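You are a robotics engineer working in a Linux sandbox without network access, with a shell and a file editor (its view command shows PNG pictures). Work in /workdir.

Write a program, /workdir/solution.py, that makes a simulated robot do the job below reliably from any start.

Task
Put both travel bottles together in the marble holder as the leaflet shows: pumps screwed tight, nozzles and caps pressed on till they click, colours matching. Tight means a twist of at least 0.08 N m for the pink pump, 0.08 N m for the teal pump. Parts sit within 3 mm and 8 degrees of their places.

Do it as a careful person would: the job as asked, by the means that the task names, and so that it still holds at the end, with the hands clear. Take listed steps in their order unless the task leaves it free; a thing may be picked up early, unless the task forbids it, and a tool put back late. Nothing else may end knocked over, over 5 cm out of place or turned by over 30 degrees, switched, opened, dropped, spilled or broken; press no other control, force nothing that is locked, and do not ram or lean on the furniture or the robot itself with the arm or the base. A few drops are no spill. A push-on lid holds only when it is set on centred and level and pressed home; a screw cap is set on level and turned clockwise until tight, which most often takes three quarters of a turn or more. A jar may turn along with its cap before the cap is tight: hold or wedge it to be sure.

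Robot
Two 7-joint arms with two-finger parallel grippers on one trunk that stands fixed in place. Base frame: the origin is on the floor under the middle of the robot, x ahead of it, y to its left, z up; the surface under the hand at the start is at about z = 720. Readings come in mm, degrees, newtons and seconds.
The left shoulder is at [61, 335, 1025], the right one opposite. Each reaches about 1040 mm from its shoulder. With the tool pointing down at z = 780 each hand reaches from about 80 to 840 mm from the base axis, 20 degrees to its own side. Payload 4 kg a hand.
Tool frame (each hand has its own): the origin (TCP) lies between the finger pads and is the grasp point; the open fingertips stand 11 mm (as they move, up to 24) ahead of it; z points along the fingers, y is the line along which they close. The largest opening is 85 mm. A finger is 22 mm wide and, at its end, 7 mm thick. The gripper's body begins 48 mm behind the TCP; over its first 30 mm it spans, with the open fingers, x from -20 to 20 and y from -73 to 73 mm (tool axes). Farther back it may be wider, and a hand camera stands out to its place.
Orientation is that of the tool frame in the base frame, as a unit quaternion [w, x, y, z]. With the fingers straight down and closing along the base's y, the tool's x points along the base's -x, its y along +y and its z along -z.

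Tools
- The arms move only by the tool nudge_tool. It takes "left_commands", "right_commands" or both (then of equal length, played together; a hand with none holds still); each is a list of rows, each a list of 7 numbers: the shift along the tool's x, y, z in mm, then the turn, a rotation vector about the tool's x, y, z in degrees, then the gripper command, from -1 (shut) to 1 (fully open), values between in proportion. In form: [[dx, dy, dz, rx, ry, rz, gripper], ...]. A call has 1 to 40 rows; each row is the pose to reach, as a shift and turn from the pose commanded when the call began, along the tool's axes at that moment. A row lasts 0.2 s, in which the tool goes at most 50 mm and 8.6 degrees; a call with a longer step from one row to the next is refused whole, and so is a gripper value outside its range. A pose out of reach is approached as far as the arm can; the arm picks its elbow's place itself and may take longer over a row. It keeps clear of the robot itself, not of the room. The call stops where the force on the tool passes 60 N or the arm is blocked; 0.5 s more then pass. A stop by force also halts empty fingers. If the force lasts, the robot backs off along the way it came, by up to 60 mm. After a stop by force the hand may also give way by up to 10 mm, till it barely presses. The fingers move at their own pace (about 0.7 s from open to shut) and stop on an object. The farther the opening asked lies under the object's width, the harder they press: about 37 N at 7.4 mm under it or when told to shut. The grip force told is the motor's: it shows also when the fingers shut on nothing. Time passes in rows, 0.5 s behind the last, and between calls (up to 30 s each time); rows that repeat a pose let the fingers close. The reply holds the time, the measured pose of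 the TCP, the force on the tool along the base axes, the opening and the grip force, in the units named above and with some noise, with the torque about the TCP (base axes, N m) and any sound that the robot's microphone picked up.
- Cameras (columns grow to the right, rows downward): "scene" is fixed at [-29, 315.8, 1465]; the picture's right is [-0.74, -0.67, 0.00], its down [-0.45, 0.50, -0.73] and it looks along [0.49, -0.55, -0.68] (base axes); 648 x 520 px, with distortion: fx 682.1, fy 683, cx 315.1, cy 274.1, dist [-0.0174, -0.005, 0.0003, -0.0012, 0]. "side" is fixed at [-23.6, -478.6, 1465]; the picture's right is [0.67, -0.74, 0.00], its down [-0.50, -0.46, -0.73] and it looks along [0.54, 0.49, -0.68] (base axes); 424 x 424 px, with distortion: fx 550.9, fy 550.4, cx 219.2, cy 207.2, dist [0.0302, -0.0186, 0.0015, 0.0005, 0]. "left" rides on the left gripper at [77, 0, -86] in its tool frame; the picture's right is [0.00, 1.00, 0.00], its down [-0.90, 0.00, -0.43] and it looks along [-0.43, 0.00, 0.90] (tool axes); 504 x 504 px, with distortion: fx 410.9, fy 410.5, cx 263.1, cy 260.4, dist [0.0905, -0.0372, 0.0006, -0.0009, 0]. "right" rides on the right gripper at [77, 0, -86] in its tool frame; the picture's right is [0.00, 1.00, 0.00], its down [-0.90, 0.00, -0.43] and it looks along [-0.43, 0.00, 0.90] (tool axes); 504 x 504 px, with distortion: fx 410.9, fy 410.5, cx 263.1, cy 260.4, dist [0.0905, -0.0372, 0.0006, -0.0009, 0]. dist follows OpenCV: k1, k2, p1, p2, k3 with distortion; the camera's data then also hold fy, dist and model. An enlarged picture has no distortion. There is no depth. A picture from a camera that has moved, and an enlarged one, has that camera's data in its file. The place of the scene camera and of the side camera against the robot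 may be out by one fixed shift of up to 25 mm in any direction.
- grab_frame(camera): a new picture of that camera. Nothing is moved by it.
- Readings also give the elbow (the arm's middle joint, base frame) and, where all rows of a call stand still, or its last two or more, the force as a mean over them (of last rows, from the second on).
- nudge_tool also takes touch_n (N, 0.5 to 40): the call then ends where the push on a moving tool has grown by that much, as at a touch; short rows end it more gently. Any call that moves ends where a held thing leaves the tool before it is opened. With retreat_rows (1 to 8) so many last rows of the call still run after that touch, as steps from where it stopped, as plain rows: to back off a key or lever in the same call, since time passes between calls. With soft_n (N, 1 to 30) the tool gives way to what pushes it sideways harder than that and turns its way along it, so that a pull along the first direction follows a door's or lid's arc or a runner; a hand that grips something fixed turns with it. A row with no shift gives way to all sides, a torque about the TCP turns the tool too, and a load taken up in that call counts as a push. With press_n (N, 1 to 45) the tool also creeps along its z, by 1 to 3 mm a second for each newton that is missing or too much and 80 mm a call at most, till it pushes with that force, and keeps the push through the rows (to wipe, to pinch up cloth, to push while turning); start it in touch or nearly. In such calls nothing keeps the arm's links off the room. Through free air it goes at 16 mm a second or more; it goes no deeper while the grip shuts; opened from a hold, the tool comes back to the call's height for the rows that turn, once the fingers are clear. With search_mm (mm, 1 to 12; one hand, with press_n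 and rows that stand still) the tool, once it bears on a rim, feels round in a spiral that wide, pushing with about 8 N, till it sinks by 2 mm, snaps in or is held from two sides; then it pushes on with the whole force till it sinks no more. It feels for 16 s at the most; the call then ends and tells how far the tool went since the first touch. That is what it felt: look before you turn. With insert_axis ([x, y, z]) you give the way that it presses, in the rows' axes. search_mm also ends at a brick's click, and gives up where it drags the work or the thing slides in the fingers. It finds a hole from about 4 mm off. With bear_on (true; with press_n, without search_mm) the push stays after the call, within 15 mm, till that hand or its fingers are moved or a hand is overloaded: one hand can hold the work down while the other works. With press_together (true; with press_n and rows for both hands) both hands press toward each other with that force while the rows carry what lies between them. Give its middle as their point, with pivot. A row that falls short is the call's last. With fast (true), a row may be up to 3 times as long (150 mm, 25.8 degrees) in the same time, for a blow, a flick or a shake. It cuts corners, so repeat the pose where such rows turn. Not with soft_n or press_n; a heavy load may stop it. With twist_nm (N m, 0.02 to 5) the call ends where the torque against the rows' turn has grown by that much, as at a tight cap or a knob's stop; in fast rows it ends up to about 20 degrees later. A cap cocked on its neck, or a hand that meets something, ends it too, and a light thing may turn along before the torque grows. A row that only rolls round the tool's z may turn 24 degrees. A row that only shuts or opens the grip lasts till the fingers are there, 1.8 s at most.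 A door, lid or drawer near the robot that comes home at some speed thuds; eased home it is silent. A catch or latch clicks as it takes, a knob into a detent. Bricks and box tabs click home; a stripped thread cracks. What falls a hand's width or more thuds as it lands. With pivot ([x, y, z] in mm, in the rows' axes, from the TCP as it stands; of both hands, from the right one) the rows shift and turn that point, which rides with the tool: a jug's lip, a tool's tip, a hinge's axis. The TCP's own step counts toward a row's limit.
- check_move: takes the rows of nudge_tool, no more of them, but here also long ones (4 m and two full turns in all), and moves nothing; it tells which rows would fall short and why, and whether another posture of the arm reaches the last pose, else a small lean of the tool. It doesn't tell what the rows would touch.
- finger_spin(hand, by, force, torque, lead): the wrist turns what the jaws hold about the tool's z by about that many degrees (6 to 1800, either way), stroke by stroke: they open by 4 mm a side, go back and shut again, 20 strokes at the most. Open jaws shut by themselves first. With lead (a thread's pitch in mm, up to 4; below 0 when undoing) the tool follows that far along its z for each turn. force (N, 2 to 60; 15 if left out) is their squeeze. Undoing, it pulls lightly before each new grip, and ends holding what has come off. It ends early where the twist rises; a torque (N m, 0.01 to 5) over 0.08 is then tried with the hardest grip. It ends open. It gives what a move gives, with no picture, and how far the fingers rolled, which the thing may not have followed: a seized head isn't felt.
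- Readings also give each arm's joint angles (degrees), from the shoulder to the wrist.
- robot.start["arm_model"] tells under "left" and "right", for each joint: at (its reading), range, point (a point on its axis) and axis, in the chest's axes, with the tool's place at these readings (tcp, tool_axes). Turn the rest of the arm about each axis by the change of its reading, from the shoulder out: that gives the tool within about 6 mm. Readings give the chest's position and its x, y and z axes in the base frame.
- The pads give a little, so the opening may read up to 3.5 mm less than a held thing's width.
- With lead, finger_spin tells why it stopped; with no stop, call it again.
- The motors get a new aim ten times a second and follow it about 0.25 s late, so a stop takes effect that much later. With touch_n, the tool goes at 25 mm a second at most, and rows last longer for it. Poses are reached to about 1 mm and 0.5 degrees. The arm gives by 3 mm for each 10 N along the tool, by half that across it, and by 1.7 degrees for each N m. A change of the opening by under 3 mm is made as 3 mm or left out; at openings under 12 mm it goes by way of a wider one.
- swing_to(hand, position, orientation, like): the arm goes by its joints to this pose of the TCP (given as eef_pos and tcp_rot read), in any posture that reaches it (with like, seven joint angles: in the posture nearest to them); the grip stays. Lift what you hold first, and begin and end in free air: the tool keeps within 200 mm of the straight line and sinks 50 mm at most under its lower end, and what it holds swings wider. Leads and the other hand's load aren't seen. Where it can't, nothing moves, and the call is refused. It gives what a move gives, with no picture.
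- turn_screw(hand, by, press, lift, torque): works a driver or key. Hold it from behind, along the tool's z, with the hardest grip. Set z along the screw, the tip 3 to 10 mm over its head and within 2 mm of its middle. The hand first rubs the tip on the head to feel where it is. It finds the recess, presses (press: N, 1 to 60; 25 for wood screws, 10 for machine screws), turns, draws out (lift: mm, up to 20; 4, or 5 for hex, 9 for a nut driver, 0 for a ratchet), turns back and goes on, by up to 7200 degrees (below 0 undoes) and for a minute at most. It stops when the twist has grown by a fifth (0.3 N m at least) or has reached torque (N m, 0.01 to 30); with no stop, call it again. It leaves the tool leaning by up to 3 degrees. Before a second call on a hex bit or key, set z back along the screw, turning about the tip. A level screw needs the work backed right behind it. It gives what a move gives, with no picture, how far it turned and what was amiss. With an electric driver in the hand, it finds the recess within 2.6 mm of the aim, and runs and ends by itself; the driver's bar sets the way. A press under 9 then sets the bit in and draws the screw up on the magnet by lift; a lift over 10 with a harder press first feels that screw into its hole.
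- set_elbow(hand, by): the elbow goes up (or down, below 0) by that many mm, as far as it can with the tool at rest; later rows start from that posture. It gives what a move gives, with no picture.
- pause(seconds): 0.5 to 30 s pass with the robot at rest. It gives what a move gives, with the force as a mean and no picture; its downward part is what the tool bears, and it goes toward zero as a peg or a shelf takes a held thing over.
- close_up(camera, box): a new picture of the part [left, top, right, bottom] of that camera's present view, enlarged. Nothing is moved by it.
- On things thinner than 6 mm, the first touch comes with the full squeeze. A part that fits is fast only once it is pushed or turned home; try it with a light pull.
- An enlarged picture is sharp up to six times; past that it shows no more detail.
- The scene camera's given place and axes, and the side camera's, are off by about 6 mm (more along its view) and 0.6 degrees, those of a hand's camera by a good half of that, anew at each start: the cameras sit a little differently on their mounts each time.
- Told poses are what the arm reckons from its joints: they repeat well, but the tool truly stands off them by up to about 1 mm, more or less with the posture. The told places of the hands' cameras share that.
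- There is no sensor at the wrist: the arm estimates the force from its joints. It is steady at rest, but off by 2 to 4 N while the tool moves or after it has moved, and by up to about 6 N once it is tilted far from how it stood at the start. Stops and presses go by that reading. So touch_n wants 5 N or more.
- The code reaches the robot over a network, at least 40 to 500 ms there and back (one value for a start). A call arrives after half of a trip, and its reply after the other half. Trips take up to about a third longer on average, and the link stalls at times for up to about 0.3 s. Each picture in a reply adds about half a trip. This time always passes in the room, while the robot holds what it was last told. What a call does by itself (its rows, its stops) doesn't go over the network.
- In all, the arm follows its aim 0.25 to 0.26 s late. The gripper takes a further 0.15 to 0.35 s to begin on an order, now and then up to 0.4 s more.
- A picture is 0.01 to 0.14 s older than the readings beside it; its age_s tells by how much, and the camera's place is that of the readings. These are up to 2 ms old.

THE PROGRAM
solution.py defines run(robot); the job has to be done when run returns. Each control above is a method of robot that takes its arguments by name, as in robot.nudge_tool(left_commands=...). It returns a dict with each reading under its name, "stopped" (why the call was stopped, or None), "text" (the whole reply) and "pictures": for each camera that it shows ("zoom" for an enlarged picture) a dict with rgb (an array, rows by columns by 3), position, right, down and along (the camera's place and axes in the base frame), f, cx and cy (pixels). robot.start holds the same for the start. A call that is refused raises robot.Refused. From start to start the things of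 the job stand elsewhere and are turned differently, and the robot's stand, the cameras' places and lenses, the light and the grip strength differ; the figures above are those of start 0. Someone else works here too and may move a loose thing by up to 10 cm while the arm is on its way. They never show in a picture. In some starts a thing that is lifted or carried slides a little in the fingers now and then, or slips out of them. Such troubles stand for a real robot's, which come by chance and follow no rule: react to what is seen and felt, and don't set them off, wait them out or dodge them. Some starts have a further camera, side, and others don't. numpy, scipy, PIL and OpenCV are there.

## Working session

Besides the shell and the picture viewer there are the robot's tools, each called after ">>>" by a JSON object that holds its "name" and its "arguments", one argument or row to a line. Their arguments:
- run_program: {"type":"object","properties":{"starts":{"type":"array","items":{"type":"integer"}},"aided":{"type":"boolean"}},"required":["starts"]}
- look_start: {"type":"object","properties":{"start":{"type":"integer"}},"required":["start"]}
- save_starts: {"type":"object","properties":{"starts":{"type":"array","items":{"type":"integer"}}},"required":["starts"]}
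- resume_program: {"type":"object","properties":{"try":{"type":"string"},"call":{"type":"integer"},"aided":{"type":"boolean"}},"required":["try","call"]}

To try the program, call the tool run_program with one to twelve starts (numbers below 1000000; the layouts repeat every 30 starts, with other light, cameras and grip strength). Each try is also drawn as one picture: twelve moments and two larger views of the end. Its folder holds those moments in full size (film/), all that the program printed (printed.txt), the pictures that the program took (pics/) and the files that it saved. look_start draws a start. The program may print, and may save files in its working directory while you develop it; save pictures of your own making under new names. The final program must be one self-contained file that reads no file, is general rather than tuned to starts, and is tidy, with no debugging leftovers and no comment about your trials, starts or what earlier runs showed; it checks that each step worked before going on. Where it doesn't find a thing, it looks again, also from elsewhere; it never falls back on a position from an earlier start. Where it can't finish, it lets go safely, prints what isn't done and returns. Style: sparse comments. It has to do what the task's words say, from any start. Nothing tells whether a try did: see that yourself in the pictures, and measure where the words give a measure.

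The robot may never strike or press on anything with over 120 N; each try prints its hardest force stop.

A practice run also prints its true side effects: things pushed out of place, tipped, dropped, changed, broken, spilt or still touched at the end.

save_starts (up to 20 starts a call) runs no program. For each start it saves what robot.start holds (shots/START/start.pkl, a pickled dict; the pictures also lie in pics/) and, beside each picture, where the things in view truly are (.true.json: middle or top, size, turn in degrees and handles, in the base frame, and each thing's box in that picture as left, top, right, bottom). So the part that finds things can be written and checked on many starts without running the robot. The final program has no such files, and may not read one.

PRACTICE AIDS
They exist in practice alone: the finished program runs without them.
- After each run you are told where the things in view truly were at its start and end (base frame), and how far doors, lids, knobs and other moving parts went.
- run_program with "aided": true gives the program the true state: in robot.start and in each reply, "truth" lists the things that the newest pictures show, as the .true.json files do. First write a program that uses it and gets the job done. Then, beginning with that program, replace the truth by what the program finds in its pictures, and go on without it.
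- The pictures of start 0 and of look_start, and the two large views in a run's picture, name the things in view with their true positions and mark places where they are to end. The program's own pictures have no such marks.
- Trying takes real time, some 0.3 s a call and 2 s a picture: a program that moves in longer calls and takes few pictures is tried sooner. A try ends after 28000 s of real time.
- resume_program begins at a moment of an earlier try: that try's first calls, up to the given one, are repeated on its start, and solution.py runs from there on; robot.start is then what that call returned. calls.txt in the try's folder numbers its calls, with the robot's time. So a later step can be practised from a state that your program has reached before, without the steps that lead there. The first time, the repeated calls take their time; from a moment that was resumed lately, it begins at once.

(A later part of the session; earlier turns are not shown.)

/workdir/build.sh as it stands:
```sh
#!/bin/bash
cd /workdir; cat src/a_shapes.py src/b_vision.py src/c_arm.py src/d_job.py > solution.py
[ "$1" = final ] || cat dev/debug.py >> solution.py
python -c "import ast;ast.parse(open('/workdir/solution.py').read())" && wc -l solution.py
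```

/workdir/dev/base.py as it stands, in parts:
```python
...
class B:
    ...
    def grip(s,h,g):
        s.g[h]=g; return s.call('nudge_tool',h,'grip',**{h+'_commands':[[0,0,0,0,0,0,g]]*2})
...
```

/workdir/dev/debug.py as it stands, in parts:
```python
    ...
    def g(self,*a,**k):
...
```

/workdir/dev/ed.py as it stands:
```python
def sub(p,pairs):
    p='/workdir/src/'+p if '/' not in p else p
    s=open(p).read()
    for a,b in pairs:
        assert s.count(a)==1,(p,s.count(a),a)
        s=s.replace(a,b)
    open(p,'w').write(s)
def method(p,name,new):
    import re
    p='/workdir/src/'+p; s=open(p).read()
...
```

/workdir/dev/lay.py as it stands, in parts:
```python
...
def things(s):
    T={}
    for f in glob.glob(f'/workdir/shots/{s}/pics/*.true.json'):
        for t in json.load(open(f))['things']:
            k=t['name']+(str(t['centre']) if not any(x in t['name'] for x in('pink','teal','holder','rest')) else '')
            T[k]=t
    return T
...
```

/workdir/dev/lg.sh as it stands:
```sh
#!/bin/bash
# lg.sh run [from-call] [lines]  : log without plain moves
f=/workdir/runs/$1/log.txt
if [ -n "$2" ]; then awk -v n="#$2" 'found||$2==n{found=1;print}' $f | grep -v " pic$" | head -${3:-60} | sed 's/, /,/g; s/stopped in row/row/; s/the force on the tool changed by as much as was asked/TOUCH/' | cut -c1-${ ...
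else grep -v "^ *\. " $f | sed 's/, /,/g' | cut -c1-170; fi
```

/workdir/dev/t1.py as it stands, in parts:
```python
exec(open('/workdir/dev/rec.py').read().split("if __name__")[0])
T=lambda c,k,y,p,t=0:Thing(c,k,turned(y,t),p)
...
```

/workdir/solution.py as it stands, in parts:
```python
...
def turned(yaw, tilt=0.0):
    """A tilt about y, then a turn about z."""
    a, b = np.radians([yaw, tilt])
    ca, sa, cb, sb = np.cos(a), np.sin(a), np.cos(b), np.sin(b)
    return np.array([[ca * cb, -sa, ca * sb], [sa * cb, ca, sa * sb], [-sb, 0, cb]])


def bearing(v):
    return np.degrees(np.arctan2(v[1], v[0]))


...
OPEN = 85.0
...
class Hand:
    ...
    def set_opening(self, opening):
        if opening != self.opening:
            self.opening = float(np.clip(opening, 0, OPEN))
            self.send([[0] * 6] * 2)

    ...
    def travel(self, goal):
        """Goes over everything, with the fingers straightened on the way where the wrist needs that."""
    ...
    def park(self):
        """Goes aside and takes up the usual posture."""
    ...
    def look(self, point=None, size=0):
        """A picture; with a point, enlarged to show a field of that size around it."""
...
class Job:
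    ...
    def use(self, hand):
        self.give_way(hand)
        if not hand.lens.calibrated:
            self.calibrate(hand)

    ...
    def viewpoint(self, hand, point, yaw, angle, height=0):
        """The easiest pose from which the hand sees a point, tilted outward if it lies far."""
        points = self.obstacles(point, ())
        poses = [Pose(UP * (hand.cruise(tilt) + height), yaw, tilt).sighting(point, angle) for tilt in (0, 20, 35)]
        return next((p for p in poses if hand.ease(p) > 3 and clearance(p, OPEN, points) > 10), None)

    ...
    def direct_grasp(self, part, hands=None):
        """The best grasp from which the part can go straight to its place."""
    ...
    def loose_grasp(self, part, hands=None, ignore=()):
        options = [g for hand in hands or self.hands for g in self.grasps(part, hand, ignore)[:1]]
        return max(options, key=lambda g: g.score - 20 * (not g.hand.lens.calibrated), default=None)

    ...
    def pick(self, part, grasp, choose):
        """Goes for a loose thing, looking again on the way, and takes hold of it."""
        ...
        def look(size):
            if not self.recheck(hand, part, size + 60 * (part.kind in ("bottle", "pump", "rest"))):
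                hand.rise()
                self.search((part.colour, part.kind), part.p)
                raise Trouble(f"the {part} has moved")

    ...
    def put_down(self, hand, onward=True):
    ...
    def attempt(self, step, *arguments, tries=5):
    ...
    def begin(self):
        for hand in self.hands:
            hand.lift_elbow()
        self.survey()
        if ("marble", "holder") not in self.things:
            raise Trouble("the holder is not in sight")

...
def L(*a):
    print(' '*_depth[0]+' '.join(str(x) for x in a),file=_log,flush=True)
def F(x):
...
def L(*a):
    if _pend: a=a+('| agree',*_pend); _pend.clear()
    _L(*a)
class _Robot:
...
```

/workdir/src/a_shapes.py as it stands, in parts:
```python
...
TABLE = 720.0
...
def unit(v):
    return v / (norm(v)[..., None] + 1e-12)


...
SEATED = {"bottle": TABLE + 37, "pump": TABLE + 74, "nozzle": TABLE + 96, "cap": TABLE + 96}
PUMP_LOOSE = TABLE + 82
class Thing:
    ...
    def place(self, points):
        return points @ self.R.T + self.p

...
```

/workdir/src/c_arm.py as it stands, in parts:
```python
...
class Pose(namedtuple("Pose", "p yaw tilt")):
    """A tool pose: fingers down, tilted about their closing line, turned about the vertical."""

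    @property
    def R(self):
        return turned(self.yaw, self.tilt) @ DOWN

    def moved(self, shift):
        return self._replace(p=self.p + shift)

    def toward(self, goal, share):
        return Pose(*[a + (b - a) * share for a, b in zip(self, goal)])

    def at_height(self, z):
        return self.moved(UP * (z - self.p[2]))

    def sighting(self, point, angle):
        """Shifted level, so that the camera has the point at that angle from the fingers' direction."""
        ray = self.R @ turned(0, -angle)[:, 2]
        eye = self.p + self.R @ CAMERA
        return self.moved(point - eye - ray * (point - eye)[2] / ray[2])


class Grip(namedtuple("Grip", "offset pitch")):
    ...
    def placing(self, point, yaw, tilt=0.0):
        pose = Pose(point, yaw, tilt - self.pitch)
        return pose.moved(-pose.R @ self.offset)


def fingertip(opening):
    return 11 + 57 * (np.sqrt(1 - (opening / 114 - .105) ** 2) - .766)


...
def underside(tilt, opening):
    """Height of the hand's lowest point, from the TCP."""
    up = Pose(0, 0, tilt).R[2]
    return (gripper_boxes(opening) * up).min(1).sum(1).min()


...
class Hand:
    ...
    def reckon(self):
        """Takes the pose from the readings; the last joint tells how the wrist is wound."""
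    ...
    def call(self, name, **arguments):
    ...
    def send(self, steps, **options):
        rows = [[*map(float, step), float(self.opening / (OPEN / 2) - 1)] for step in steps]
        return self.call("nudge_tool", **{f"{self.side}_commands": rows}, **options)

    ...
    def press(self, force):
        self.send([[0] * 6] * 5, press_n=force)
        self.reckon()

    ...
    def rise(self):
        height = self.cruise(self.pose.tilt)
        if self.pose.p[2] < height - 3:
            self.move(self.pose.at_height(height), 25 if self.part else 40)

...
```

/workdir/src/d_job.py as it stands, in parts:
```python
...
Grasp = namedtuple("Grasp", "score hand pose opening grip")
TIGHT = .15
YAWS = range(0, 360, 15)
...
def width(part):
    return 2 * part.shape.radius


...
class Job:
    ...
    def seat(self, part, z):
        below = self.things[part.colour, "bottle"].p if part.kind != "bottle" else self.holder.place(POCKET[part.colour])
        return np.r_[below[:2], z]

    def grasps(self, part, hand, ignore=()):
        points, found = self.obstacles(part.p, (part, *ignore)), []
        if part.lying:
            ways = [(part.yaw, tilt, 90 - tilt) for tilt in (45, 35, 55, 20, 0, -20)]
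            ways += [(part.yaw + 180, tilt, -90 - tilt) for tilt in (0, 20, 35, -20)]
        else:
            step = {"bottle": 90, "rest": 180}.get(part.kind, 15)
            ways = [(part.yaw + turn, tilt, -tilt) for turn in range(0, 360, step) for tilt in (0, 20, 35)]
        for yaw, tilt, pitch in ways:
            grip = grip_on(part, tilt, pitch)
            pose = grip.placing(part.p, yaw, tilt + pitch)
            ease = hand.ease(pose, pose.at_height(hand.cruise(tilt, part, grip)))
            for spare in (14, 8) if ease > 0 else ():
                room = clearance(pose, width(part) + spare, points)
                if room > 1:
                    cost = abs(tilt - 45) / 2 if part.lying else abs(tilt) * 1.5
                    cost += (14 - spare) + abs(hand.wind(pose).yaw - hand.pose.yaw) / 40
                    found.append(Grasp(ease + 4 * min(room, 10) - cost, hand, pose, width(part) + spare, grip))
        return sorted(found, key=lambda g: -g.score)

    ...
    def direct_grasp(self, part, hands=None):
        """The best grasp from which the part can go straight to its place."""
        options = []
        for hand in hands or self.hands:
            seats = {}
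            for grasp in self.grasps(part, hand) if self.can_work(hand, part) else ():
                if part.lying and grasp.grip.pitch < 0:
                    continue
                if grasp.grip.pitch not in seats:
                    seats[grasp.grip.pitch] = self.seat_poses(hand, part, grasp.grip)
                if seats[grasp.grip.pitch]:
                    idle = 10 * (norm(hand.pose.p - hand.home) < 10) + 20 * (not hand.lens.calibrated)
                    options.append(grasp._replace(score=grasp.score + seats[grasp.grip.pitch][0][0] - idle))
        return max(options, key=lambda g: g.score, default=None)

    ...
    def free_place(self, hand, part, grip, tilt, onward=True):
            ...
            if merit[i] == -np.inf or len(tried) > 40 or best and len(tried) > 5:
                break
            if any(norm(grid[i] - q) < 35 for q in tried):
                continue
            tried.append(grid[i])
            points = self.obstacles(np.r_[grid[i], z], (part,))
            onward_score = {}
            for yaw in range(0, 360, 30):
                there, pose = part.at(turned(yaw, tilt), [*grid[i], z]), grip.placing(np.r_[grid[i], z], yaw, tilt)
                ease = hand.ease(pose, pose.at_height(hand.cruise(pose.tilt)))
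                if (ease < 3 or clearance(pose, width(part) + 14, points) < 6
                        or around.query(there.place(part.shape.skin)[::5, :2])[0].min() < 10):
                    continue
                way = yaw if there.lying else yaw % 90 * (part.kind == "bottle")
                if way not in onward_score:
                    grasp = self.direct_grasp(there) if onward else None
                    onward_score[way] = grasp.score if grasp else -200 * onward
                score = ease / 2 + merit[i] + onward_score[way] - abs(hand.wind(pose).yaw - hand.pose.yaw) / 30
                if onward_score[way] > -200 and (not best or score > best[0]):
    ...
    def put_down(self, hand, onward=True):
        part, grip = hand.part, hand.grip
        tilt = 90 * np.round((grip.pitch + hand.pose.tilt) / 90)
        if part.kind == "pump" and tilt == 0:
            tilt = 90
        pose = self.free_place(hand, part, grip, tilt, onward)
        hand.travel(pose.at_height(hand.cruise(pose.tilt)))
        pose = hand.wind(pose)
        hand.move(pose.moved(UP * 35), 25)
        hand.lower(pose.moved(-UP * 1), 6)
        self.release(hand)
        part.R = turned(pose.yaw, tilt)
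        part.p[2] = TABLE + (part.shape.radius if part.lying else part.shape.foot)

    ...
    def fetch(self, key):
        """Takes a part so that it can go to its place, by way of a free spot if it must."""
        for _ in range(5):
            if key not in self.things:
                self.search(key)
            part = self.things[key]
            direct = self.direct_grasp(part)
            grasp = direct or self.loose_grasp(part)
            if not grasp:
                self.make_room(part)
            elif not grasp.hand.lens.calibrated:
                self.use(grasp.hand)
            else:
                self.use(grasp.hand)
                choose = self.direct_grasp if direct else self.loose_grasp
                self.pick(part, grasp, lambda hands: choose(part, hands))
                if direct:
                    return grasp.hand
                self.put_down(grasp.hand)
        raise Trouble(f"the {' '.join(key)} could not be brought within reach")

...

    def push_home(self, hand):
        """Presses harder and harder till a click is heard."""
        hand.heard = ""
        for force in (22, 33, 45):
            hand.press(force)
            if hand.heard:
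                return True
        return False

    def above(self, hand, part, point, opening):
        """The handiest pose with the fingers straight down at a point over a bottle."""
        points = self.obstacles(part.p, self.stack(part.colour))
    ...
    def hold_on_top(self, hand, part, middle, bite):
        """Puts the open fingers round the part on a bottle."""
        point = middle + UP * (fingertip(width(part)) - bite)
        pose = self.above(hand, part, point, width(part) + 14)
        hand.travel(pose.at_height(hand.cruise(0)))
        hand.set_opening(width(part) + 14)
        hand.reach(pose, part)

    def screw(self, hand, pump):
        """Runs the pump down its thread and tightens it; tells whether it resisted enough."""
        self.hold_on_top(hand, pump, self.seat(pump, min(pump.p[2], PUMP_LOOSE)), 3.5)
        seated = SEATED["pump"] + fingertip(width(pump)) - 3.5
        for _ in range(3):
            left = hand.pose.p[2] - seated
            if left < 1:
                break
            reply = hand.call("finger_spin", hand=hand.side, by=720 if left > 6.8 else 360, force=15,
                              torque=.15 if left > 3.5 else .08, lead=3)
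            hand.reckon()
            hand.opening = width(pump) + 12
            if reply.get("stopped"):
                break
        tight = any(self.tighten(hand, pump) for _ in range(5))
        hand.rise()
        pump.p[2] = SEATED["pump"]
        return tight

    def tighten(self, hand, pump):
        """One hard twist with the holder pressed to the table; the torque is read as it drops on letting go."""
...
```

```bash
cd /workdir && grep -h -o "'heard': '[^']*'" runs/01[5-8]*/log.txt | sort | uniq -c; for r in runs/01[678]*; do echo == $r; grep -E "finger_spin|twist_nm|^ *screw|^ *tighten|True <marble" -A0 $r/log.txt -n | grep -B1 -A7 " screw" | sed 's/, /,/g' | grep -v "^--" | awk '/marble/{match($0,/\] y-?[0-9]+/); print "   holder" substr($0,RSTART+1,RLENGTH); next} /screw|tighten/{next} {print}' | sed "s/'force': 15,//; s/,'lead': 3//; s/the twist at the wrist rose to the torque asked for/ROSE/; s/the torque grew.*/GREW/; s/ w [0-9.]* J \[[^]]*,\([-0-9]*\)\]/ J7 \1/" | cut -c1-190; done
```

```text
     15 'heard': 'snap'
      1 'heard': 'thud'
== runs/016_start3
== runs/016_start6
277:  . #185 finger_spin r {'by': 720,'torque': 0.15} 407.1 [598.6,-8.8,816.7] F [0.7,-1.3,-0.4] Mz 0.03 J7 -125 {'fingers rolled': '720.0','strokes': '5'}
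278:  . #186 finger_spin r {'by': 720,'torque': 0.15} 433.9 [598.0,-9.3,815.7] F [-0.9,-0.8,0.9] Mz 0.25 J7 -76 {'stopped': 'ROSE','fingers rolled': '157.0','strokes': '3'}
   holder y-71 
== runs/016_start7
== runs/017_start10
243:  . #166 finger_spin l {'by': 720,'torque': 0.15} 341.4 [492.1,-18.4,816.4] F [-0.8,0.9,0.3] Mz -0.16 J7 115 {'fingers rolled': '720.0','strokes': '5'}
244:  . #167 finger_spin l {'by': 360,'torque': 0.08} 368.4 [491.5,-18.4,814.9] F [0.3,0.9,-0.2] Mz -0.11 J7 59 {'stopped': 'ROSE','fingers rolled': '166.0','strokes': '3'}
248:   . #170  l {'press_n': 13,'twist_nm': 0.7} 375.8 [492.0,-19.8,812.8] F [-2.0,1.2,13.0] Mz 0.39 J7 89 
275:   . #185  l {'press_n': 13,'twist_nm': 0.7} 401.6 [495.2,-20.0,810.8] F [-2.1,1.2,14.0] Mz 0.45 J7 128 
   holder y-94 
302:   . #200  l {'press_n': 13,'twist_nm': 0.7} 426.9 [494.5,-19.9,812.1] F [-1.2,0.0,13.9] Mz 0.5 J7 128 
   holder y-95 
329:   . #215  l {'press_n': 13,'twist_nm': 0.7} 452.7 [494.6,-19.8,812.1] F [-2.4,-0.3,13.5] Mz 0.55 J7 127 
   holder y-95 
356:   . #230  l {'press_n': 13,'twist_nm': 0.7} 478.3 [495.7,-20.1,811.7] F [-0.2,1.2,12.8] Mz 0.67 J7 128 
   holder y-95 
== runs/017_start11
224:  . #156 finger_spin r {'by': 720,'torque': 0.15} 372.9 [422.2,-10.8,816.0] F [-0.9,-0.3,2.1] Mz 0.16 J7 -71 {'fingers rolled': '720.0','strokes': '6'}
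225:  . #157 finger_spin r {'by': 360,'torque': 0.08} 401.1 [422.7,-11.1,814.7] F [-0.8,-1.0,-0.4] Mz 0.12 J7 -16 {'stopped': 'ROSE','fingers rolled': '149.0','strokes': '4'}
229:   . #160  r {'press_n': 13,'twist_nm': 0.7} 410.5 [423.3,-11.0,812.6] F [-0.6,-3.7,11.7] Mz 0.37 J7 -95 
== runs/017_start3
416:  . #279 finger_spin r {'by': 720,'torque': 0.15} 569.9 [532.8,128.6,816.8] F [-1.9,2.1,1.3] Mz -0.06 J7 -125 {'fingers rolled': '720.0','strokes': '5'}
417:  . #280 finger_spin r {'by': 360,'torque': 0.08} 596.4 [533.5,128.6,815.6] F [-1.0,1.2,1.4] Mz 0.06 J7 -65 {'stopped': 'ROSE','fingers rolled': '156.0','strokes': '3'}
421:   . #283  r {'press_n': 13,'twist_nm': 0.7} 603.9 [533.7,129.0,813.1] F [-2.8,-2.8,13.1] Mz 0.42 J7 -96 
497:  . #330 finger_spin r {'by': 720,'torque': 0.15} 758.0 [453.3,134.0,816.8] F [-1.3,0.9,1.4] Mz -0.05 J7 -114 {'fingers rolled': '720.0','strokes': '5'}
498:  . #331 finger_spin r {'by': 360,'torque': 0.08} 785.2 [453.4,135.2,815.9] F [-1.9,0.0,-1.5] Mz -0.05 J7 -55 {'stopped': 'ROSE','fingers rolled': '151.0','strokes': '3'}
502:   . #334  r {'press_n': 13,'twist_nm': 0.7} 792.1 [454.8,134.4,814.2] F [-4.2,-5.1,13.4] Mz 0.39 J7 -74 
529:   . #349  r {'press_n': 13,'twist_nm': 0.7} 819.4 [453.6,135.6,811.6] F [-3.5,0.3,11.8] Mz 0.46 J7 -126 
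   holder y174 
556:   . #364  r {'press_n': 13,'twist_nm': 0.7} 845.6 [453.8,136.5,811.2] F [-2.6,-0.8,12.9] Mz 0.55 J7 -126 
   holder y174 
583:   . #379  r {'press_n': 13,'twist_nm': 0.7} 871.5 [453.7,136.5,810.7] F [-1.4,-2.2,13.2] Mz 0.36 J7 -126 
   holder y174 
610:   . #394  r {'press_n': 13,'twist_nm': 0.7} 897.0 [453.8,136.7,810.8] F [-4.1,-2.0,12.1] Mz 0.39 J7 -126 
== runs/017_start6
== runs/018_start10
223:  . #152 finger_spin l {'by': 720,'torque': 0.15} 317.1 [492.6,-19.2,817.1] F [-1.2,-0.3,0.9] Mz -0.13 J7 117 {'fingers rolled': '720.0','strokes': '5'}
224:  . #153 finger_spin l {'by': 360,'torque': 0.08} 344.4 [492.8,-18.5,815.7] F [0.1,1.2,0.0] Mz -0.01 J7 59 {'stopped': 'ROSE','fingers rolled': '166.0','strokes': '3'}
229:   . #157  l {'press_n': 13,'twist_nm': 0.7} 352.7 [492.7,-20.0,813.5] F [-3.5,4.4,12.1] Mz 0.24 J7 90 
351:  . #230 finger_spin l {'by': 720,'torque': 0.15} 566.4 [486.4,-99.0,815.2] F [0.2,0.2,0.6] Mz 0.04 J7 88 {'fingers rolled': '720.0','strokes': '5'}
356:   . #234  l {'press_n': 13,'twist_nm': 0.7} 573.9 [486.6,-100.7,815.1] F [-3.4,3.4,12.5] Mz 0.06 J7 114 
413:   . #273  l {'press_n': 13,'twist_nm': 0.7} 643.5 [487.3,-100.1,814.8] F [-4.4,2.4,13.3] Mz 0.21 J7 142 
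== runs/018_start11
229:  . #155 finger_spin r {'by': 720,'torque': 0.15} 371.8 [423.4,-10.0,816.4] F [-0.3,-1.6,2.0] Mz -0.03 J7 -38 {'fingers rolled': '720.0','strokes': '6'}
230:  . #156 finger_spin r {'by': 360,'torque': 0.08} 399.2 [423.4,-10.3,816.0] F [0.1,-0.6,0.5] Mz -0.05 J7 -34 {'stopped': 'ROSE','fingers rolled': '161.0','strokes': '4'}
235:   . #160  r {'press_n': 13,'twist_nm': 0.7} 408.4 [425.1,-10.2,812.5] F [-4.4,-5.9,13.6] Mz 0.38 J7 -62 
325:  . #213 finger_spin l {'by': 720,'torque': 0.15} 575.3 [428.2,70.6,816.0] F [1.4,-0.2,0.3] Mz -0.28 J7 107 {'fingers rolled': '720.0','strokes': '5'}
326:  . #214 finger_spin l {'by': 360,'torque': 0.08} 602.0 [427.6,72.2,815.2] F [0.9,0.2,0.0] Mz -0.1 J7 55 {'stopped': 'ROSE','fingers rolled': '166.0','strokes': '3'}
331:   . #218  l {'press_n': 13,'twist_nm': 0.7} 611.0 [428.2,70.4,813.3] F [-3.3,1.7,13.5] Mz 0.09 J7 82 
== runs/018_start3
679:  . #464 finger_spin r {'by': 720,'torque': 0.15} 940.4 [533.0,127.1,816.8] F [-1.2,0.3,-0.9] Mz 0.03 J7 -124 {'fingers rolled': '720.0','strokes': '5'}
680:  . #465 finger_spin r {'by': 360,'torque': 0.08} 966.9 [535.0,127.0,815.8] F [-1.0,-0.5,-0.2] Mz 0.08 J7 -64 {'stopped': 'ROSE','fingers rolled': '156.0','strokes': '3'}
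685:   . #469  r {'press_n': 13,'twist_nm': 0.7} 975.3 [534.4,127.9,813.5] F [-3.5,-3.3,12.5] Mz 0.43 J7 -96 
== runs/018_start6
244:  . #168 finger_spin r {'by': 720,'torque': 0.15} 340.2 [561.3,60.9,818.0] F [-0.3,-0.5,0.1] Mz 0.03 J7 -46 {'fingers rolled': '720.0','strokes': '5'}
245:  . #169 finger_spin r {'by': 360,'torque': 0.15} 367.1 [560.8,60.5,817.5] F [-0.7,-0.8,-0.1] Mz 0.15 J7 1 {'stopped': 'ROSE','fingers rolled': '169.0','strokes': '4'}
250:   . #173  r {'press_n': 13,'twist_nm': 0.7} 376.5 [562.0,62.8,813.1] F [-1.5,-0.5,12.6] Mz 0.59 J7 -21 
342:  . #229 finger_spin r {'by': 720,'torque': 0.15} 557.3 [584.6,-14.1,815.9] F [-0.6,-0.8,1.2] Mz 0.06 J7 -123 {'fingers rolled': '720.0','strokes': '5'}
343:  . #230 finger_spin r {'by': 360,'torque': 0.08} 584.0 [584.4,-14.3,815.9] F [-0.2,-0.8,-0.5] Mz 0.1 J7 -66 {'stopped': 'ROSE','fingers rolled': '167.0','strokes': '3'}
348:   . #234  r {'press_n': 13,'twist_nm': 0.7} 591.0 [585.0,-13.0,814.2] F [-0.9,-0.5,0.3] Mz 0.08 J7 -86 {'stopped': 'stopped in row 10 (right hand): GREW
```

```bash
cd /workdir && dev/lg.sh 018_start10 228 75 190 | sed 's/J \[[^]]*,\([-0-9]*\)\]/J7 \1/'
```

```text
  . #228  l  512.0 [486.6,-100.0,865.6] F [0.3,0.0,-0.3] Mz -0.05 w 40.3 J7 -69 
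  . #229  l {'touch_n': 8} 515.4 [486.1,-100.1,821.3] F [-0.4,-0.2,1.8] Mz 0.13 w 40.3 J7 -68 
  . #230 finger_spin l {'by': 720,'force': 15,'torque': 0.15,'lead': 3} 566.4 [486.4,-99.0,815.2] F [0.2,0.2,0.6] Mz 0.04 w 40.8 J7 88 {'fingers rolled': '720.0','strokes
  tighten left <teal pump [486.5,-100.0,801.0] y-110 l3.0>
   . #231  l  567.4 [485.9,-100.0,827.4] F [-0.2,0.6,-0.3] Mz -0.17 w 38.0 J7 88 
   . #232  l {'touch_n': 8} 569.0 [486.8,-100.6,815.5] F [0.1,1.0,0.4] Mz 0.12 w 38.0 J7 88 
   . #233  l  570.3 [486.7,-100.5,815.6] F [-0.3,0.9,1.3] Mz 0.05 w 27.3 J7 88 
   . #234  l {'press_n': 13,'twist_nm': 0.7} 573.9 [486.6,-100.7,815.1] F [-3.4,3.4,12.5] Mz 0.06 w 27.3 J7 114 
   . #235  l  575.7 [486.5,-100.5,815.1] F [-0.1,-0.3,-0.1] Mz 0.06 w 38.7 J7 114 
   -> False 
  tighten left <teal pump [486.5,-100.0,801.0] y-110 l3.0>
   . #236  l  576.7 [486.8,-100.0,819.1] F [-0.5,-0.1,-1.2] Mz -0.04 w 38.7 J7 114 
   . #237  l  577.6 [485.3,-100.2,827.0] F [0.2,-0.3,-2.0] Mz 0.09 w 38.7 J7 115 
   . #238  l {'touch_n': 8} 579.2 [486.7,-99.6,815.3] F [-0.1,-0.4,0.9] Mz 0.05 w 38.7 J7 114 
   . #239  l  581.0 [486.7,-99.5,815.4] F [0.1,-0.4,1.0] Mz 0.05 w 26.8 J7 114 
   . #240  l {'press_n': 13,'twist_nm': 0.7} 584.6 [486.7,-100.1,815.0] F [-1.7,5.6,13.8] Mz -0.04 w 26.8 J7 141 
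   . #241  l  586.4 [487.2,-100.5,815.0] F [0.6,1.9,-0.1] Mz -0.14 w 38.7 J7 141 
   -> False 
  tighten left <teal pump [486.5,-100.0,801.0] y-110 l3.0>
   . #242  l  588.5 [486.1,-99.8,819.4] F [-0.8,0.3,-0.2] Mz -0.12 w 38.7 J7 114 
   . #243  l  589.5 [485.9,-99.3,826.7] F [-0.2,2.2,-0.5] Mz 0.02 w 38.7 J7 115 
   . #244  l {'touch_n': 8} 590.9 [487.2,-99.8,814.7] F [0.4,0.1,0.8] Mz 0.2 w 38.7 J7 114 
   . #245  l  592.5 [486.9,-99.7,814.9] F [0.6,0.0,0.8] Mz 0.14 w 26.8 J7 114 
   . #246  l {'press_n': 13,'twist_nm': 0.7} 596.0 [487.0,-99.8,814.5] F [-3.1,4.7,13.3] Mz 0.07 w 26.8 J7 141 
   . #247  l  597.6 [486.8,-99.5,814.6] F [0.1,1.1,1.0] Mz -0.01 w 38.7 J7 141 
   -> False 
  tighten left <teal pump [486.5,-100.0,801.0] y-110 l3.0>
   . #248  l  599.8 [486.2,-100.6,819.9] F [0.1,0.2,0.4] Mz 0.02 w 38.7 J7 114 
   . #249  l  600.8 [486.8,-100.0,826.5] F [0.4,0.4,1.2] Mz -0.06 w 38.7 J7 115 
   . #250  l {'touch_n': 8} 602.1 [486.1,-100.1,815.3] F [0.5,0.1,0.0] Mz -0.05 w 38.7 J7 115 
   . #251  l  603.5 [486.1,-100.1,815.4] F [0.5,0.5,0.2] Mz -0.05 w 26.8 J7 115 
   . #252  l {'press_n': 13,'twist_nm': 0.7} 607.1 [486.1,-100.2,815.1] F [-3.7,5.0,12.7] Mz 0.03 w 26.8 J7 141 
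   . #253  l  608.9 [485.9,-100.1,815.1] F [-0.7,1.1,0.2] Mz -0.01 w 38.7 J7 141 
   -> False 
  tighten left <teal pump [486.5,-100.0,801.0] y-110 l3.0>
   . #254  l  611.1 [486.5,-100.7,819.6] F [0.5,0.6,-0.6] Mz -0.17 w 38.7 J7 115 
   . #255  l  612.0 [486.0,-100.0,827.1] F [0.0,0.1,0.0] Mz -0.16 w 38.7 J7 115 
   . #256  l {'touch_n': 8} 613.6 [486.7,-99.9,814.7] F [0.2,0.9,0.9] Mz 0.02 w 38.7 J7 115 
   . #257  l  615.0 [486.7,-99.8,814.7] F [0.4,0.9,1.5] Mz 0.02 w 26.8 J7 115 
   . #258  l {'press_n': 13,'twist_nm': 0.7} 618.6 [486.7,-99.8,814.3] F [-2.9,3.6,13.6] Mz 0.01 w 26.8 J7 141 
   . #259  l  620.4 [486.6,-99.6,814.4] F [-1.0,0.2,0.2] Mz -0.03 w 38.7 J7 141 
   -> False 
  . #260  l  621.7 [486.5,-100.2,857.3] F [0.2,0.6,-0.1] Mz -0.06 w 38.7 J7 143 
  . #261  l  622.7 [486.8,-99.0,865.1] F [0.3,1.1,-0.4] Mz -0.12 w 38.7 J7 143 
  -> False 
 confirm left <teal pump [486.5,-100.0,794.0] y-110 l3.0>
  inspect left <teal pump [486.5,-100.0,794.0] y-110 l3.0>
   . #262  l  624.5 [486.1,-99.4,865.6] F [-0.6,0.3,0.3] Mz -0.05 w 85.3 J7 143 
   . #263  l  626.7 [432.1,-125.8,866.2] F [1.1,0.7,0.0] Mz -0.04 w 85.3 J7 110 
   . #265  l  628.1 [431.7,-75.3,865.5] F [0.3,-0.3,-0.2] Mz -0.16 w 85.3 J7 110 
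   check_holder [V,V] teal
    -> True <marble holder [490.7,-58.9,747.2] y-95 l0.0>[<teal bottle [487.7,-99.3,757.0] y175 l0.0>] | agree mhol:.70 pbot:.29 tbot:.82 mhol:.70 pbot:.29 tbot:.82 mhol:.38 pbot:.06 tbot:.8
   -> 0.25 <teal pump [487.4,-99.3,794.2] y-112 l1.0> | agree tpum:.90 tpum:.91
  -> 0.25 
 screw left <teal pump [487.4,-99.3,794.2] y-112 l1.0>
  . #267  l  630.5 [487.5,-98.9,865.0] F [-0.2,0.9,-1.3] Mz 0.04 w 85.3 J7 116 
  . #268  l  632.1 [487.5,-98.7,865.2] F [-0.4,0.4,-1.5] Mz -0.08 w 41.1 J7 116 
  . #269  l {'touch_n': 8} 635.9 [487.4,-100.0,814.3] F [-1.4,3.0,0.6] Mz 0.18 w 41.1 J7 115 
  tighten left <teal pump [487.4,-99.3,794.2] y-112 l1.0>
   . #270  l  636.8 [487.9,-98.7,827.6] F [0.4,1.6,-1.2] Mz -0.03 w 41.1 J7 115 
   . #271  l {'touch_n': 8} 638.4 [487.4,-99.1,815.2] F [-0.4,0.3,-0.3] Mz 0.29 w 41.1 J7 115 
   . #272  l  640.0 [487.4,-99.1,815.3] F [-0.2,0.3,0.0] Mz 0.29 w 26.8 J7 115 
   . #273  l {'press_n': 13,'twist_nm': 0.7} 643.5 [487.3,-100.1,814.8] F [-4.4,2.4,13.3] Mz 0.21 w 26.8 J7 142 
   . #274  l  645.3 [487.3,-99.7,814.9] F [-0.4,-0.6,0.5] Mz 0.1 w 38.7 J7 142 
   -> False 
  tighten left <teal pump [487.4,-99.3,794.2] y-112 l1.0>
   . #275  l  647.5 [488.2,-99.0,819.5] F [-0.2,1.9,0.4] Mz -0.07 w 38.7 J7 115 
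   . #276  l  648.5 [487.1,-98.9,827.4] F [1.2,-0.2,0.4] Mz -0.18 w 38.7 J7 115 
   . #277  l {'touch_n': 8} 650.1 [487.8,-99.4,814.6] F [1.5,1.5,1.4] Mz 0.08 w 38.7 J7 115 
   . #278  l  651.6 [487.8,-99.4,814.8] F [1.6,1.4,1.5] Mz 0.08 w 26.8 J7 115 
   . #279  l {'press_n': 13,'twist_nm': 0.7} 656.8 [489.2,-100.8,812.9] F [-2.1,2.2,13.7] Mz 0.47 w 26.8 J7 141 
   . #280  l  658.6 [489.2,-100.8,812.9] F [-0.8,1.1,0.9] Mz 0.04 w 38.7 J7 141 
   -> True 
  . #281  l  660.0 [488.3,-100.2,857.5] F [0.4,2.3,-0.2] Mz -0.12 w 38.7 J7 143 
  . #282  l  660.9 [488.7,-100.5,865.0] F [-0.4,1.3,-1.8] Mz -0.05 w 38.7 J7 142 
```

```bash
cd /workdir && dev/lg.sh 018_start3 | awk '/^mount \[teal,bottle\]/{c=1} c' | grep -v "recheck\|update" | head -90 | cut -c1-150
```

```text
mount [teal,bottle]
 pick <teal bottle [611.2,-78.5,749.0] y60 l0.0> G(126,right,P([611.2,-78.5,782.3],150,0),48) 
   -> True <teal bottle [606.5,-78.2,749.0] y64 l0.0> | agree tbot:.84 tpum:.00 pnoz:.31 wres:.75 tnoz:1.00
   -> True <teal bottle [606.6,-78.2,749.0] y63 l0.0> | agree tbot:.89 wres:.30 tnoz:.49
  ->  Grip([-0.6,-0.0,34.0],0.0)
 set_on right
  !! the teal bottle slipped out of the fingers
recover
 search [teal,bottle] [606.8,-78.3,720.0]
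   -> [[teal,nozzle],[teal,bottle],[pink,nozzle],[wood,rest]] 
mount [teal,bottle]
 pick <teal bottle [624.8,-69.1,737.0] y40 l90.0> G(45,right,P([624.8,-69.1,753.8],220,0),48) 
   -> True <teal bottle [624.8,-68.6,737.0] y39 l90.0> | agree tbot:.88 pnoz:1.00 wres:.68 tnoz:.87
   -> True <teal bottle [625.0,-68.4,737.0] y39 l90.0> | agree tbot:.98 tnoz:.67
  ->  Grip([0.0,0.0,16.7],-90.0)
 put_down right
 pick <teal bottle [500.3,20.3,737.0] y30 l90.0> G(47,right,P([500.3,20.3,753.8],210,0),48) 
   -> True <teal bottle [500.0,20.6,737.0] y29 l90.0> | agree tbot:.92 tpum:.55 ppum:.59 wres:.43 tnoz:.93
   -> True <teal bottle [500.6,20.7,737.0] y30 l90.0> | agree tbot:1.00
  ->  Grip([-0.1,0.0,16.5],-90.0)
 put_down right
 pick <teal bottle [500.0,20.3,737.0] y30 l90.0> G(47,right,P([500.0,20.3,753.8],210,0),48) 
   -> True <teal bottle [499.5,20.4,737.0] y29 l90.0> | agree tbot:.95 tpum:.55 ppum:.58 wres:.42 tnoz:.92
   -> True <teal bottle [500.1,20.5,737.0] y30 l90.0> | agree tbot:.99
  ->  Grip([-0.1,0.0,16.8],-90.0)
 put_down right
 pick <teal bottle [500.2,20.0,737.0] y30 l90.0> G(47,right,P([500.2,20.0,753.8],210,0),48) 
   -> True <teal bottle [499.7,19.8,737.0] y29 l90.0> | agree tbot:.92 tpum:.58 ppum:.60 wres:.43 tnoz:.92
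   -> True <teal bottle [500.0,19.7,737.0] y30 l90.0> | agree tbot:1.00
  ->  Grip([-0.3,0.0,16.8],-90.0)
 put_down right
 pick <teal bottle [500.1,20.3,737.0] y30 l90.0> G(47,right,P([500.1,20.3,753.8],210,0),48) 
   -> True <teal bottle [500.1,20.4,737.0] y30 l90.0> | agree tbot:.91 tpum:.56 ppum:.56 wres:.44 tnoz:.92
   -> True <teal bottle [500.5,20.4,737.0] y30 l90.0> | agree tbot:1.00
  ->  Grip([-0.2,-0.0,16.9],-90.0)
 put_down right
 !! the teal bottle could not be brought within reach
recover
mount [teal,bottle]
 pick <teal bottle [500.2,20.3,737.0] y30 l90.0> G(47,right,P([500.2,20.3,753.8],210,0),48) 
   -> True <teal bottle [499.8,20.7,737.0] y30 l90.0> | agree tbot:.89 tpum:.57 ppum:.57 wres:.43 tnoz:.90
   -> True <teal bottle [500.3,20.5,737.0] y30 l90.0> | agree tbot:1.00
  ->  Grip([-0.4,-0.0,16.6],-90.0)
 put_down right
 pick <teal bottle [500.4,20.7,737.0] y30 l90.0> G(47,right,P([500.4,20.7,753.8],210,0),48) 
   -> True <teal bottle [499.9,20.7,737.0] y30 l90.0> | agree tbot:.91 tpum:.56 ppum:.56 wres:.43 tnoz:.93
   -> True <teal bottle [500.6,20.7,737.0] y30 l90.0> | agree tbot:1.00
  ->  Grip([-0.3,0.0,16.5],-90.0)
 put_down right
 pick <teal bottle [500.8,20.7,737.0] y30 l90.0> G(47,right,P([500.8,20.7,753.8],210,0),48) 
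   -> True <teal bottle [499.6,20.1,737.0] y29 l90.0> | agree tbot:.92 tpum:.57 ppum:.59 wres:.43 tnoz:.92
   -> True <teal bottle [499.9,20.4,737.0] y30 l90.0> | agree tbot:1.00
  ->  Grip([-0.2,0.0,17.1],-90.0)
 put_down right
 pick <teal bottle [500.5,19.8,737.0] y30 l90.0> G(47,right,P([500.5,19.8,753.8],210,0),48) 
   -> True <teal bottle [499.8,20.0,737.0] y29 l90.0> | agree tbot:.88 tpum:.58 ppum:.57 wres:.43 tnoz:.92
   -> True <teal bottle [500.3,20.2,737.0] y30 l90.0> | agree tbot:1.00
  ->  Grip([0.3,0.0,16.6],-90.0)
 put_down right
 pick <teal bottle [500.0,20.4,737.0] y30 l90.0> G(47,right,P([500.0,20.4,753.8],210,0),48) 
   -> True <teal bottle [499.6,20.1,737.0] y30 l90.0> | agree tbot:.94 tpum:.55 ppum:.60 wres:.43 tnoz:.92
   -> True <teal bottle [500.0,20.3,737.0] y30 l90.0> | agree tbot:1.00
  ->  Grip([0.3,-0.0,16.4],-90.0)
 put_down right
 !! the teal bottle could not be brought within reach
recover
mount [teal,bottle]
 pick <teal bottle [500.1,20.2,737.0] y30 l90.0> G(47,right,P([500.1,20.2,753.8],210,0),48) 
   -> True <teal bottle [499.5,20.0,737.0] y30 l90.0> | agree tbot:.93 tpum:.56 ppum:.56 wres:.43 tnoz:.95
   -> True <teal bottle [499.9,19.9,737.0] y30 l90.0> | agree tbot:1.00
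  ->  Grip([-0.3,0.0,17.0],-90.0)
 put_down right
 pick <teal bottle [500.2,20.1,737.0] y30 l90.0> G(47,right,P([500.2,20.1,753.8],210,0),48) 
   -> True <teal bottle [500.0,20.1,737.0] y29 l90.0> | agree tbot:.93 tpum:.56 ppum:.60 wres:.43 tnoz:.93
   -> True <teal bottle [500.4,20.6,737.0] y29 l90.0> | agree tbot:.99
  ->  Grip([0.6,0.0,17.1],-90.0)
 put_down right
 pick <teal bottle [500.6,20.2,737.0] y30 l90.0> G(47,right,P([500.6,20.2,753.8],210,0),48) 
   -> True <teal bottle [499.5,19.8,737.0] y30 l90.0> | agree tbot:.91 tpum:.56 ppum:.61 wres:.42 tnoz:.93
   -> True <teal bottle [499.8,19.7,737.0] y30 l90.0> | agree tbot:1.00
  ->  Grip([-0.0,-0.0,16.6],-90.0)
 put_down right
 pick <teal bottle [500.7,20.9,737.0] y30 l90.0> G(47,right,P([500.7,20.9,753.8],210,0),48) 
   -> True <teal bottle [500.4,21.0,737.0] y30 l90.0> | agree tbot:.93 tpum:.56 ppum:.56 wres:.43 tnoz:.92
   -> True <teal bottle [500.7,20.9,737.0] y30 l90.0> | agree tbot:1.00
  ->  Grip([-0.3,0.0,16.4],-90.0)
 put_down right
 pick <teal bottle [500.5,20.3,737.0] y30 l90.0> G(47,right,P([500.5,20.3,753.8],210,0),48) 
   -> True <teal bottle [499.4,19.7,737.0] y30 l90.0> | agree tbot:.90 tpum:.55 ppum:.57 wres:.42 tnoz:.93
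   -> True <teal bottle [499.9,20.0,737.0] y30 l90.0> | agree tbot:1.00
```

```bash
cd /workdir && grep -B7 -A4 "left the tool" runs/018_start3/log.txt | grep -v " pic$" | sed 's/, /,/g; s/J \[[^]]*\]//' | cut -c1-220
```

```text
   -> True <teal bottle [606.6,-78.2,749.0] y63 l0.0> | agree tbot:.89 wres:.30 tnoz:.49
  . #93  r  151.9 [606.8,-78.5,815.8] F [-0.2,1.4,0.6] Mz 0.04 w 48.0  
  . #94  r {'touch_n': 8} 154.6 [607.0,-78.6,782.7] F [-2.3,0.1,1.8] Mz 0.06 w 48.0  
  . #95  r  156.2 [607.0,-78.6,783.0] F [-2.3,0.2,1.7] Mz 0.06 w 33.2  
  ->  Grip([-0.6,-0.0,34.0],0.0)
 set_on right
  . #96  r  158.1 [606.8,-78.3,878.2] F [-2.1,0.2,0.2] Mz -0.02 w 30.1  {'stopped': 'stopped in row 8 (right hand): the held thing left the tool; the commanded pose is now the measured one'}
  !! the teal bottle slipped out of the fingers
recover
 search [teal,bottle] [606.8,-78.3,720.0]
  . #97  r  159.5 [606.8,-78.3,878.2] F [-2.1,0.2,0.3] Mz -0.01 w 84.9  
--
   -> True <teal bottle [499.9,20.0,737.0] y30 l90.0> | agree tbot:1.00
  . #337  r  621.6 [500.1,20.1,786.8] F [-2.6,-0.2,0.8] Mz 0.18 w 47.7  
  . #338  r {'touch_n': 8} 624.4 [499.6,19.7,753.7] F [-1.2,0.3,1.7] Mz -0.08 w 47.7  
  . #339  r  625.9 [499.6,19.7,754.0] F [-1.1,0.1,2.1] Mz -0.08 w 33.5  
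  ->  Grip([0.5,-0.0,17.0],-90.0)
 put_down right
  . #340  r  631.9 [500.0,19.9,849.5] F [-1.8,0.7,0.9] Mz -0.14 w 30.1  {'stopped': 'stopped in row 8 (right hand): the held thing left the tool; the commanded pose is now the measured one'}
  !! the teal bottle slipped out of the fingers
recover
 . #341  r  632.9 [500.0,19.9,849.4] F [-1.8,1.0,0.9] Mz -0.13 w 38.1  
 . #342  r  634.0 [499.9,19.9,866.4] F [-1.0,0.6,0.8] Mz -0.17 w 38.1  
```

```bash
cd /workdir && cat dev/ed.py && cat > dev/e1.py <<'E'
import sys; sys.path.insert(0,'/workdir/dev')
from ed import *
method('c_arm.py','press','''    def press(self, force, before):
        """Changes the push; the arm gives outward under it, so its aim is drawn in to keep the push straight."""
        shift = unit((self.shoulder - self.pose.p) * [1, 1, 0]) @ self.pose.R * .085 * (force - before)
        self.send([[*shift * share, 0, 0, 0] for share in (.5, 1, 1, 1, 1)], press_n=force)
        self.reckon()
''')
method('d_job.py','push_home','''    def push_home(self, hand):
        """Presses harder and harder till a click is heard."""
        hand.heard, before = "", 4
        for force in (22, 33, 45):
            hand.press(force, before)
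            before = force
            if hand.heard:
                break
        hand.press(4, before)
        return "snap" in hand.heard or "click" in hand.heard
''')
method('d_job.py','screw','''    def screw(self, hand, pump):
        """Runs the pump down its thread and tightens it; tells whether it resisted enough."""
        self.hold_on_top(hand, pump, self.seat(pump, min(pump.p[2], PUMP_LOOSE)), 3.5)
        lowest = SEATED["pump"] + fingertip(width(pump)) - 5.5
        far = pump.p[2] > PUMP_LOOSE - 1.5
        for by, torque in [(720, .15)] * far + [(360, .08)] * 3:
            reply = hand.call("finger_spin", hand=hand.side, by=by, force=15, torque=torque, lead=3)
            hand.reckon()
            hand.opening = width(pump) + 12
            if reply.get("stopped") or hand.pose.p[2] < lowest:
                break
        tight = any(self.tighten(hand, pump) for _ in range(5))
        hand.rise()
        pump.p[2] = SEATED["pump"]
        return tight
''')
sub('d_job.py',[('TIGHT = .15','TIGHT = .2'),
('''            ways += [(part.yaw + 180, tilt, -90 - tilt) for tilt in (0, 20, 35, -20)]
        else:
''','''            ways += [(part.yaw + 180, tilt, -90 - tilt) for tilt in (0, 20, 35, -20)]
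        elif part.lean > 90:
            ways = [(yaw, tilt, 180 - tilt) for yaw in YAWS for tilt in (0, 20, 45, 55)]
        else:
'''),
('cost = abs(tilt - 45) / 2 if part.lying else','cost = abs(tilt - 45) / 2 if part.lean > 45 else'),
('''        """The best grasp from which the part can go straight to its place."""
        options = []
''','''        """The best grasp from which the part can go straight to its place, or be turned toward upright."""
        if part.toppled:
            options = [g for hand in hands or self.hands for g in self.grasps(part, hand) if g.pose.tilt >= 45]
            return max(options, key=lambda g: g.score - 20 * (not g.hand.lens.calibrated), default=None)
        options = []
'''),
('''        tilt = 90 * np.round((grip.pitch + hand.pose.tilt) / 90)
        if part.kind == "pump" and tilt == 0:
            tilt = 90
''','''        tilt = np.sign(grip.pitch) * 90 * np.ceil((abs(grip.pitch) - 47) / 90)
        if part.kind == "pump":
            tilt = np.copysign(90, grip.pitch)
'''),
('''grip.placing(np.r_[grid[i], z], yaw, tilt)
''','''grip.placing(np.r_[grid[i], z], yaw, tilt)
                pose = pose.at_height(max(pose.p[2], TABLE + 1.5 - underside(pose.tilt, width(part))))
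'''),
('''        for _ in range(5):
            if key not in self.things:''','''        for _ in range(8):
            if key not in self.things:'''),
('''                if direct:
                    return grasp.hand''','''                if direct and not part.toppled:
                    return grasp.hand'''),
])
sub('a_shapes.py',[('''    @property
    def yaw(self):''','''    @property
    def toppled(self):
        return self.kind != "pump" and self.lean > 45

    @property
    def yaw(self):''')])
E
python dev/e1.py && ./build.sh
```

```text
def sub(p,pairs):
    p='/workdir/src/'+p if '/' not in p else p
    s=open(p).read()
    for a,b in pairs:
        assert s.count(a)==1,(p,s.count(a),a)
        s=s.replace(a,b)
    open(p,'w').write(s)
def method(p,name,new):
    import re
    p='/workdir/src/'+p; s=open(p).read()
    m=re.search(r'^( *)def '+name+r'\(.*?(?=\n\n+(?:\1)?[^\s]|\Z)',s,re.S|re.M)
    assert m and len(re.findall(r'def '+name+r'\(',s))==1,name
    s=s[:m.start()]+new.strip('\n')+s[m.end():]
    open(p,'w').write(s if s.endswith('\n') else s+'\n')
1586 solution.py
```

```bash
cd /workdir && cat > dev/scen1.py <<'E'

def run(robot):
    job=Job(_Robot(robot)); job.begin()
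    for h in job.hands: job.use(h)
    def turn(key,n):
        part=job.things[key]; part.R=turned(0,180)
        while n:
            d=job.direct_grasp(part); g=d or job.loose_grasp(part)
            job.use(g.hand); ch=job.direct_grasp if d else job.loose_grasp
            job.pick(part,g,lambda hs:ch(part,hs)); job.put_down(g.hand); n-=bool(d)
        hand=g.hand; hand.set_opening(OPEN)
        az=bearing(part.p-hand.shoulder)
        for t in (60,120,180,240,300):
            pose=job.viewpoint(hand,part.p,az+t,30 if t%120 else 16)
            if pose:
                hand.travel(pose); hand.look(part.p,70); L('SHOT',_n[0],F(part),F(pose))
    for key,n in ((('pink','cap'),1),(('teal','cap'),2),(('pink','nozzle'),1),(('teal','nozzle'),2)):
        job.attempt(turn,key,n,tries=1)
    for h in job.hands: h.park()
    L('end')
E
cat dev/scen1.py >> solution.py
```

```text
(no output)
```

>>> {"name": "run_program", "arguments": {
  "starts": [11]
}}

```text
start 11: the program ran to its end; ended at 642 s after 271 calls; force stops 0; side effects: none; picture: runs/019_start11/film.png
truly, at the start (base frame, mm): marble bottle holder middle [425.0, 30.0, 734.0], turned 87.0 degrees; pink travel bottle middle [636.0, -156.0, 755.0], turned 107.0 degrees; teal travel bottle middle [308.0, 48.0, 755.0], turned -120.0 degrees; pink pump middle [298.0, -155.0, 734.0], turned -75.0 degrees; pink nozzle middle [529.0, -40.0, 727.0], turned 82.0 degrees; pink bottle cap middle [370.0, 140.0, 733.0], turned -162.0 degrees; teal pump middle [563.0, 3.0, 734.0], turned -122.0 degrees; teal nozzle middle [428.0, -152.0, 727.0], turned 36.0 degrees; teal bottle cap middle [506.0, 130.0, 733.0], turned -76.0 degrees; pump rest middle [518.0, -140.0, 749.0], turned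 -90.0 degrees; opal globe middle [506.0, -297.0, 741.0], turned -180.0 degrees; opal globe middle [433.0, -297.0, 741.0], turned -180.0 degrees; opal globe middle [579.0, -297.0, 741.0], turned -180.0 degrees; led module middle [348.0, -350.0, 735.0], turned -180.0 degrees; led module middle [348.0, -397.0, 735.0], turned -180.0 degrees; vanity mirror middle [508.0, -465.0, 738.0], turned -90.0 degrees
truly, at the end (base frame, mm): marble bottle holder middle [425.0, 30.0, 734.0], turned 87.0 degrees; pink travel bottle middle [636.0, -156.0, 755.0], turned 107.0 degrees; teal travel bottle middle [308.0, 48.0, 755.0], turned -120.0 degrees; pink pump middle [298.0, -155.0, 734.0], turned -75.0 degrees; pink nozzle middle [368.0, -96.0, 728.0], turned 122.0 degrees; pink bottle cap middle [364.0, 206.0, 734.0], turned -135.0 degrees; teal pump middle [563.0, 3.0, 734.0], turned -122.0 degrees; teal nozzle middle [501.0, -61.0, 727.0], turned -153.0 degrees; teal bottle cap middle [500.0, 35.0, 733.0], turned -16.0 degrees; led module middle [348.0, -491.0, 735.0], turned -180.0 degrees; led module middle [348.0, -444.0, 735.0], turned -180.0 degrees; led module middle [348.0, -538.0, 735.0], turned -180.0 degrees; led module middle [348.0, -397.0, 735.0], turned -180.0 degrees; led module middle [348.0, -350.0, 735.0], turned -180.0 degrees; vanity mirror middle [508.0, -465.0, 738.0], turned -90.0 degrees; opal globe middle [433.0, -297.0, 741.0], turned -180.0 degrees
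Retrying: the pink cap slipped out of the fingers
```

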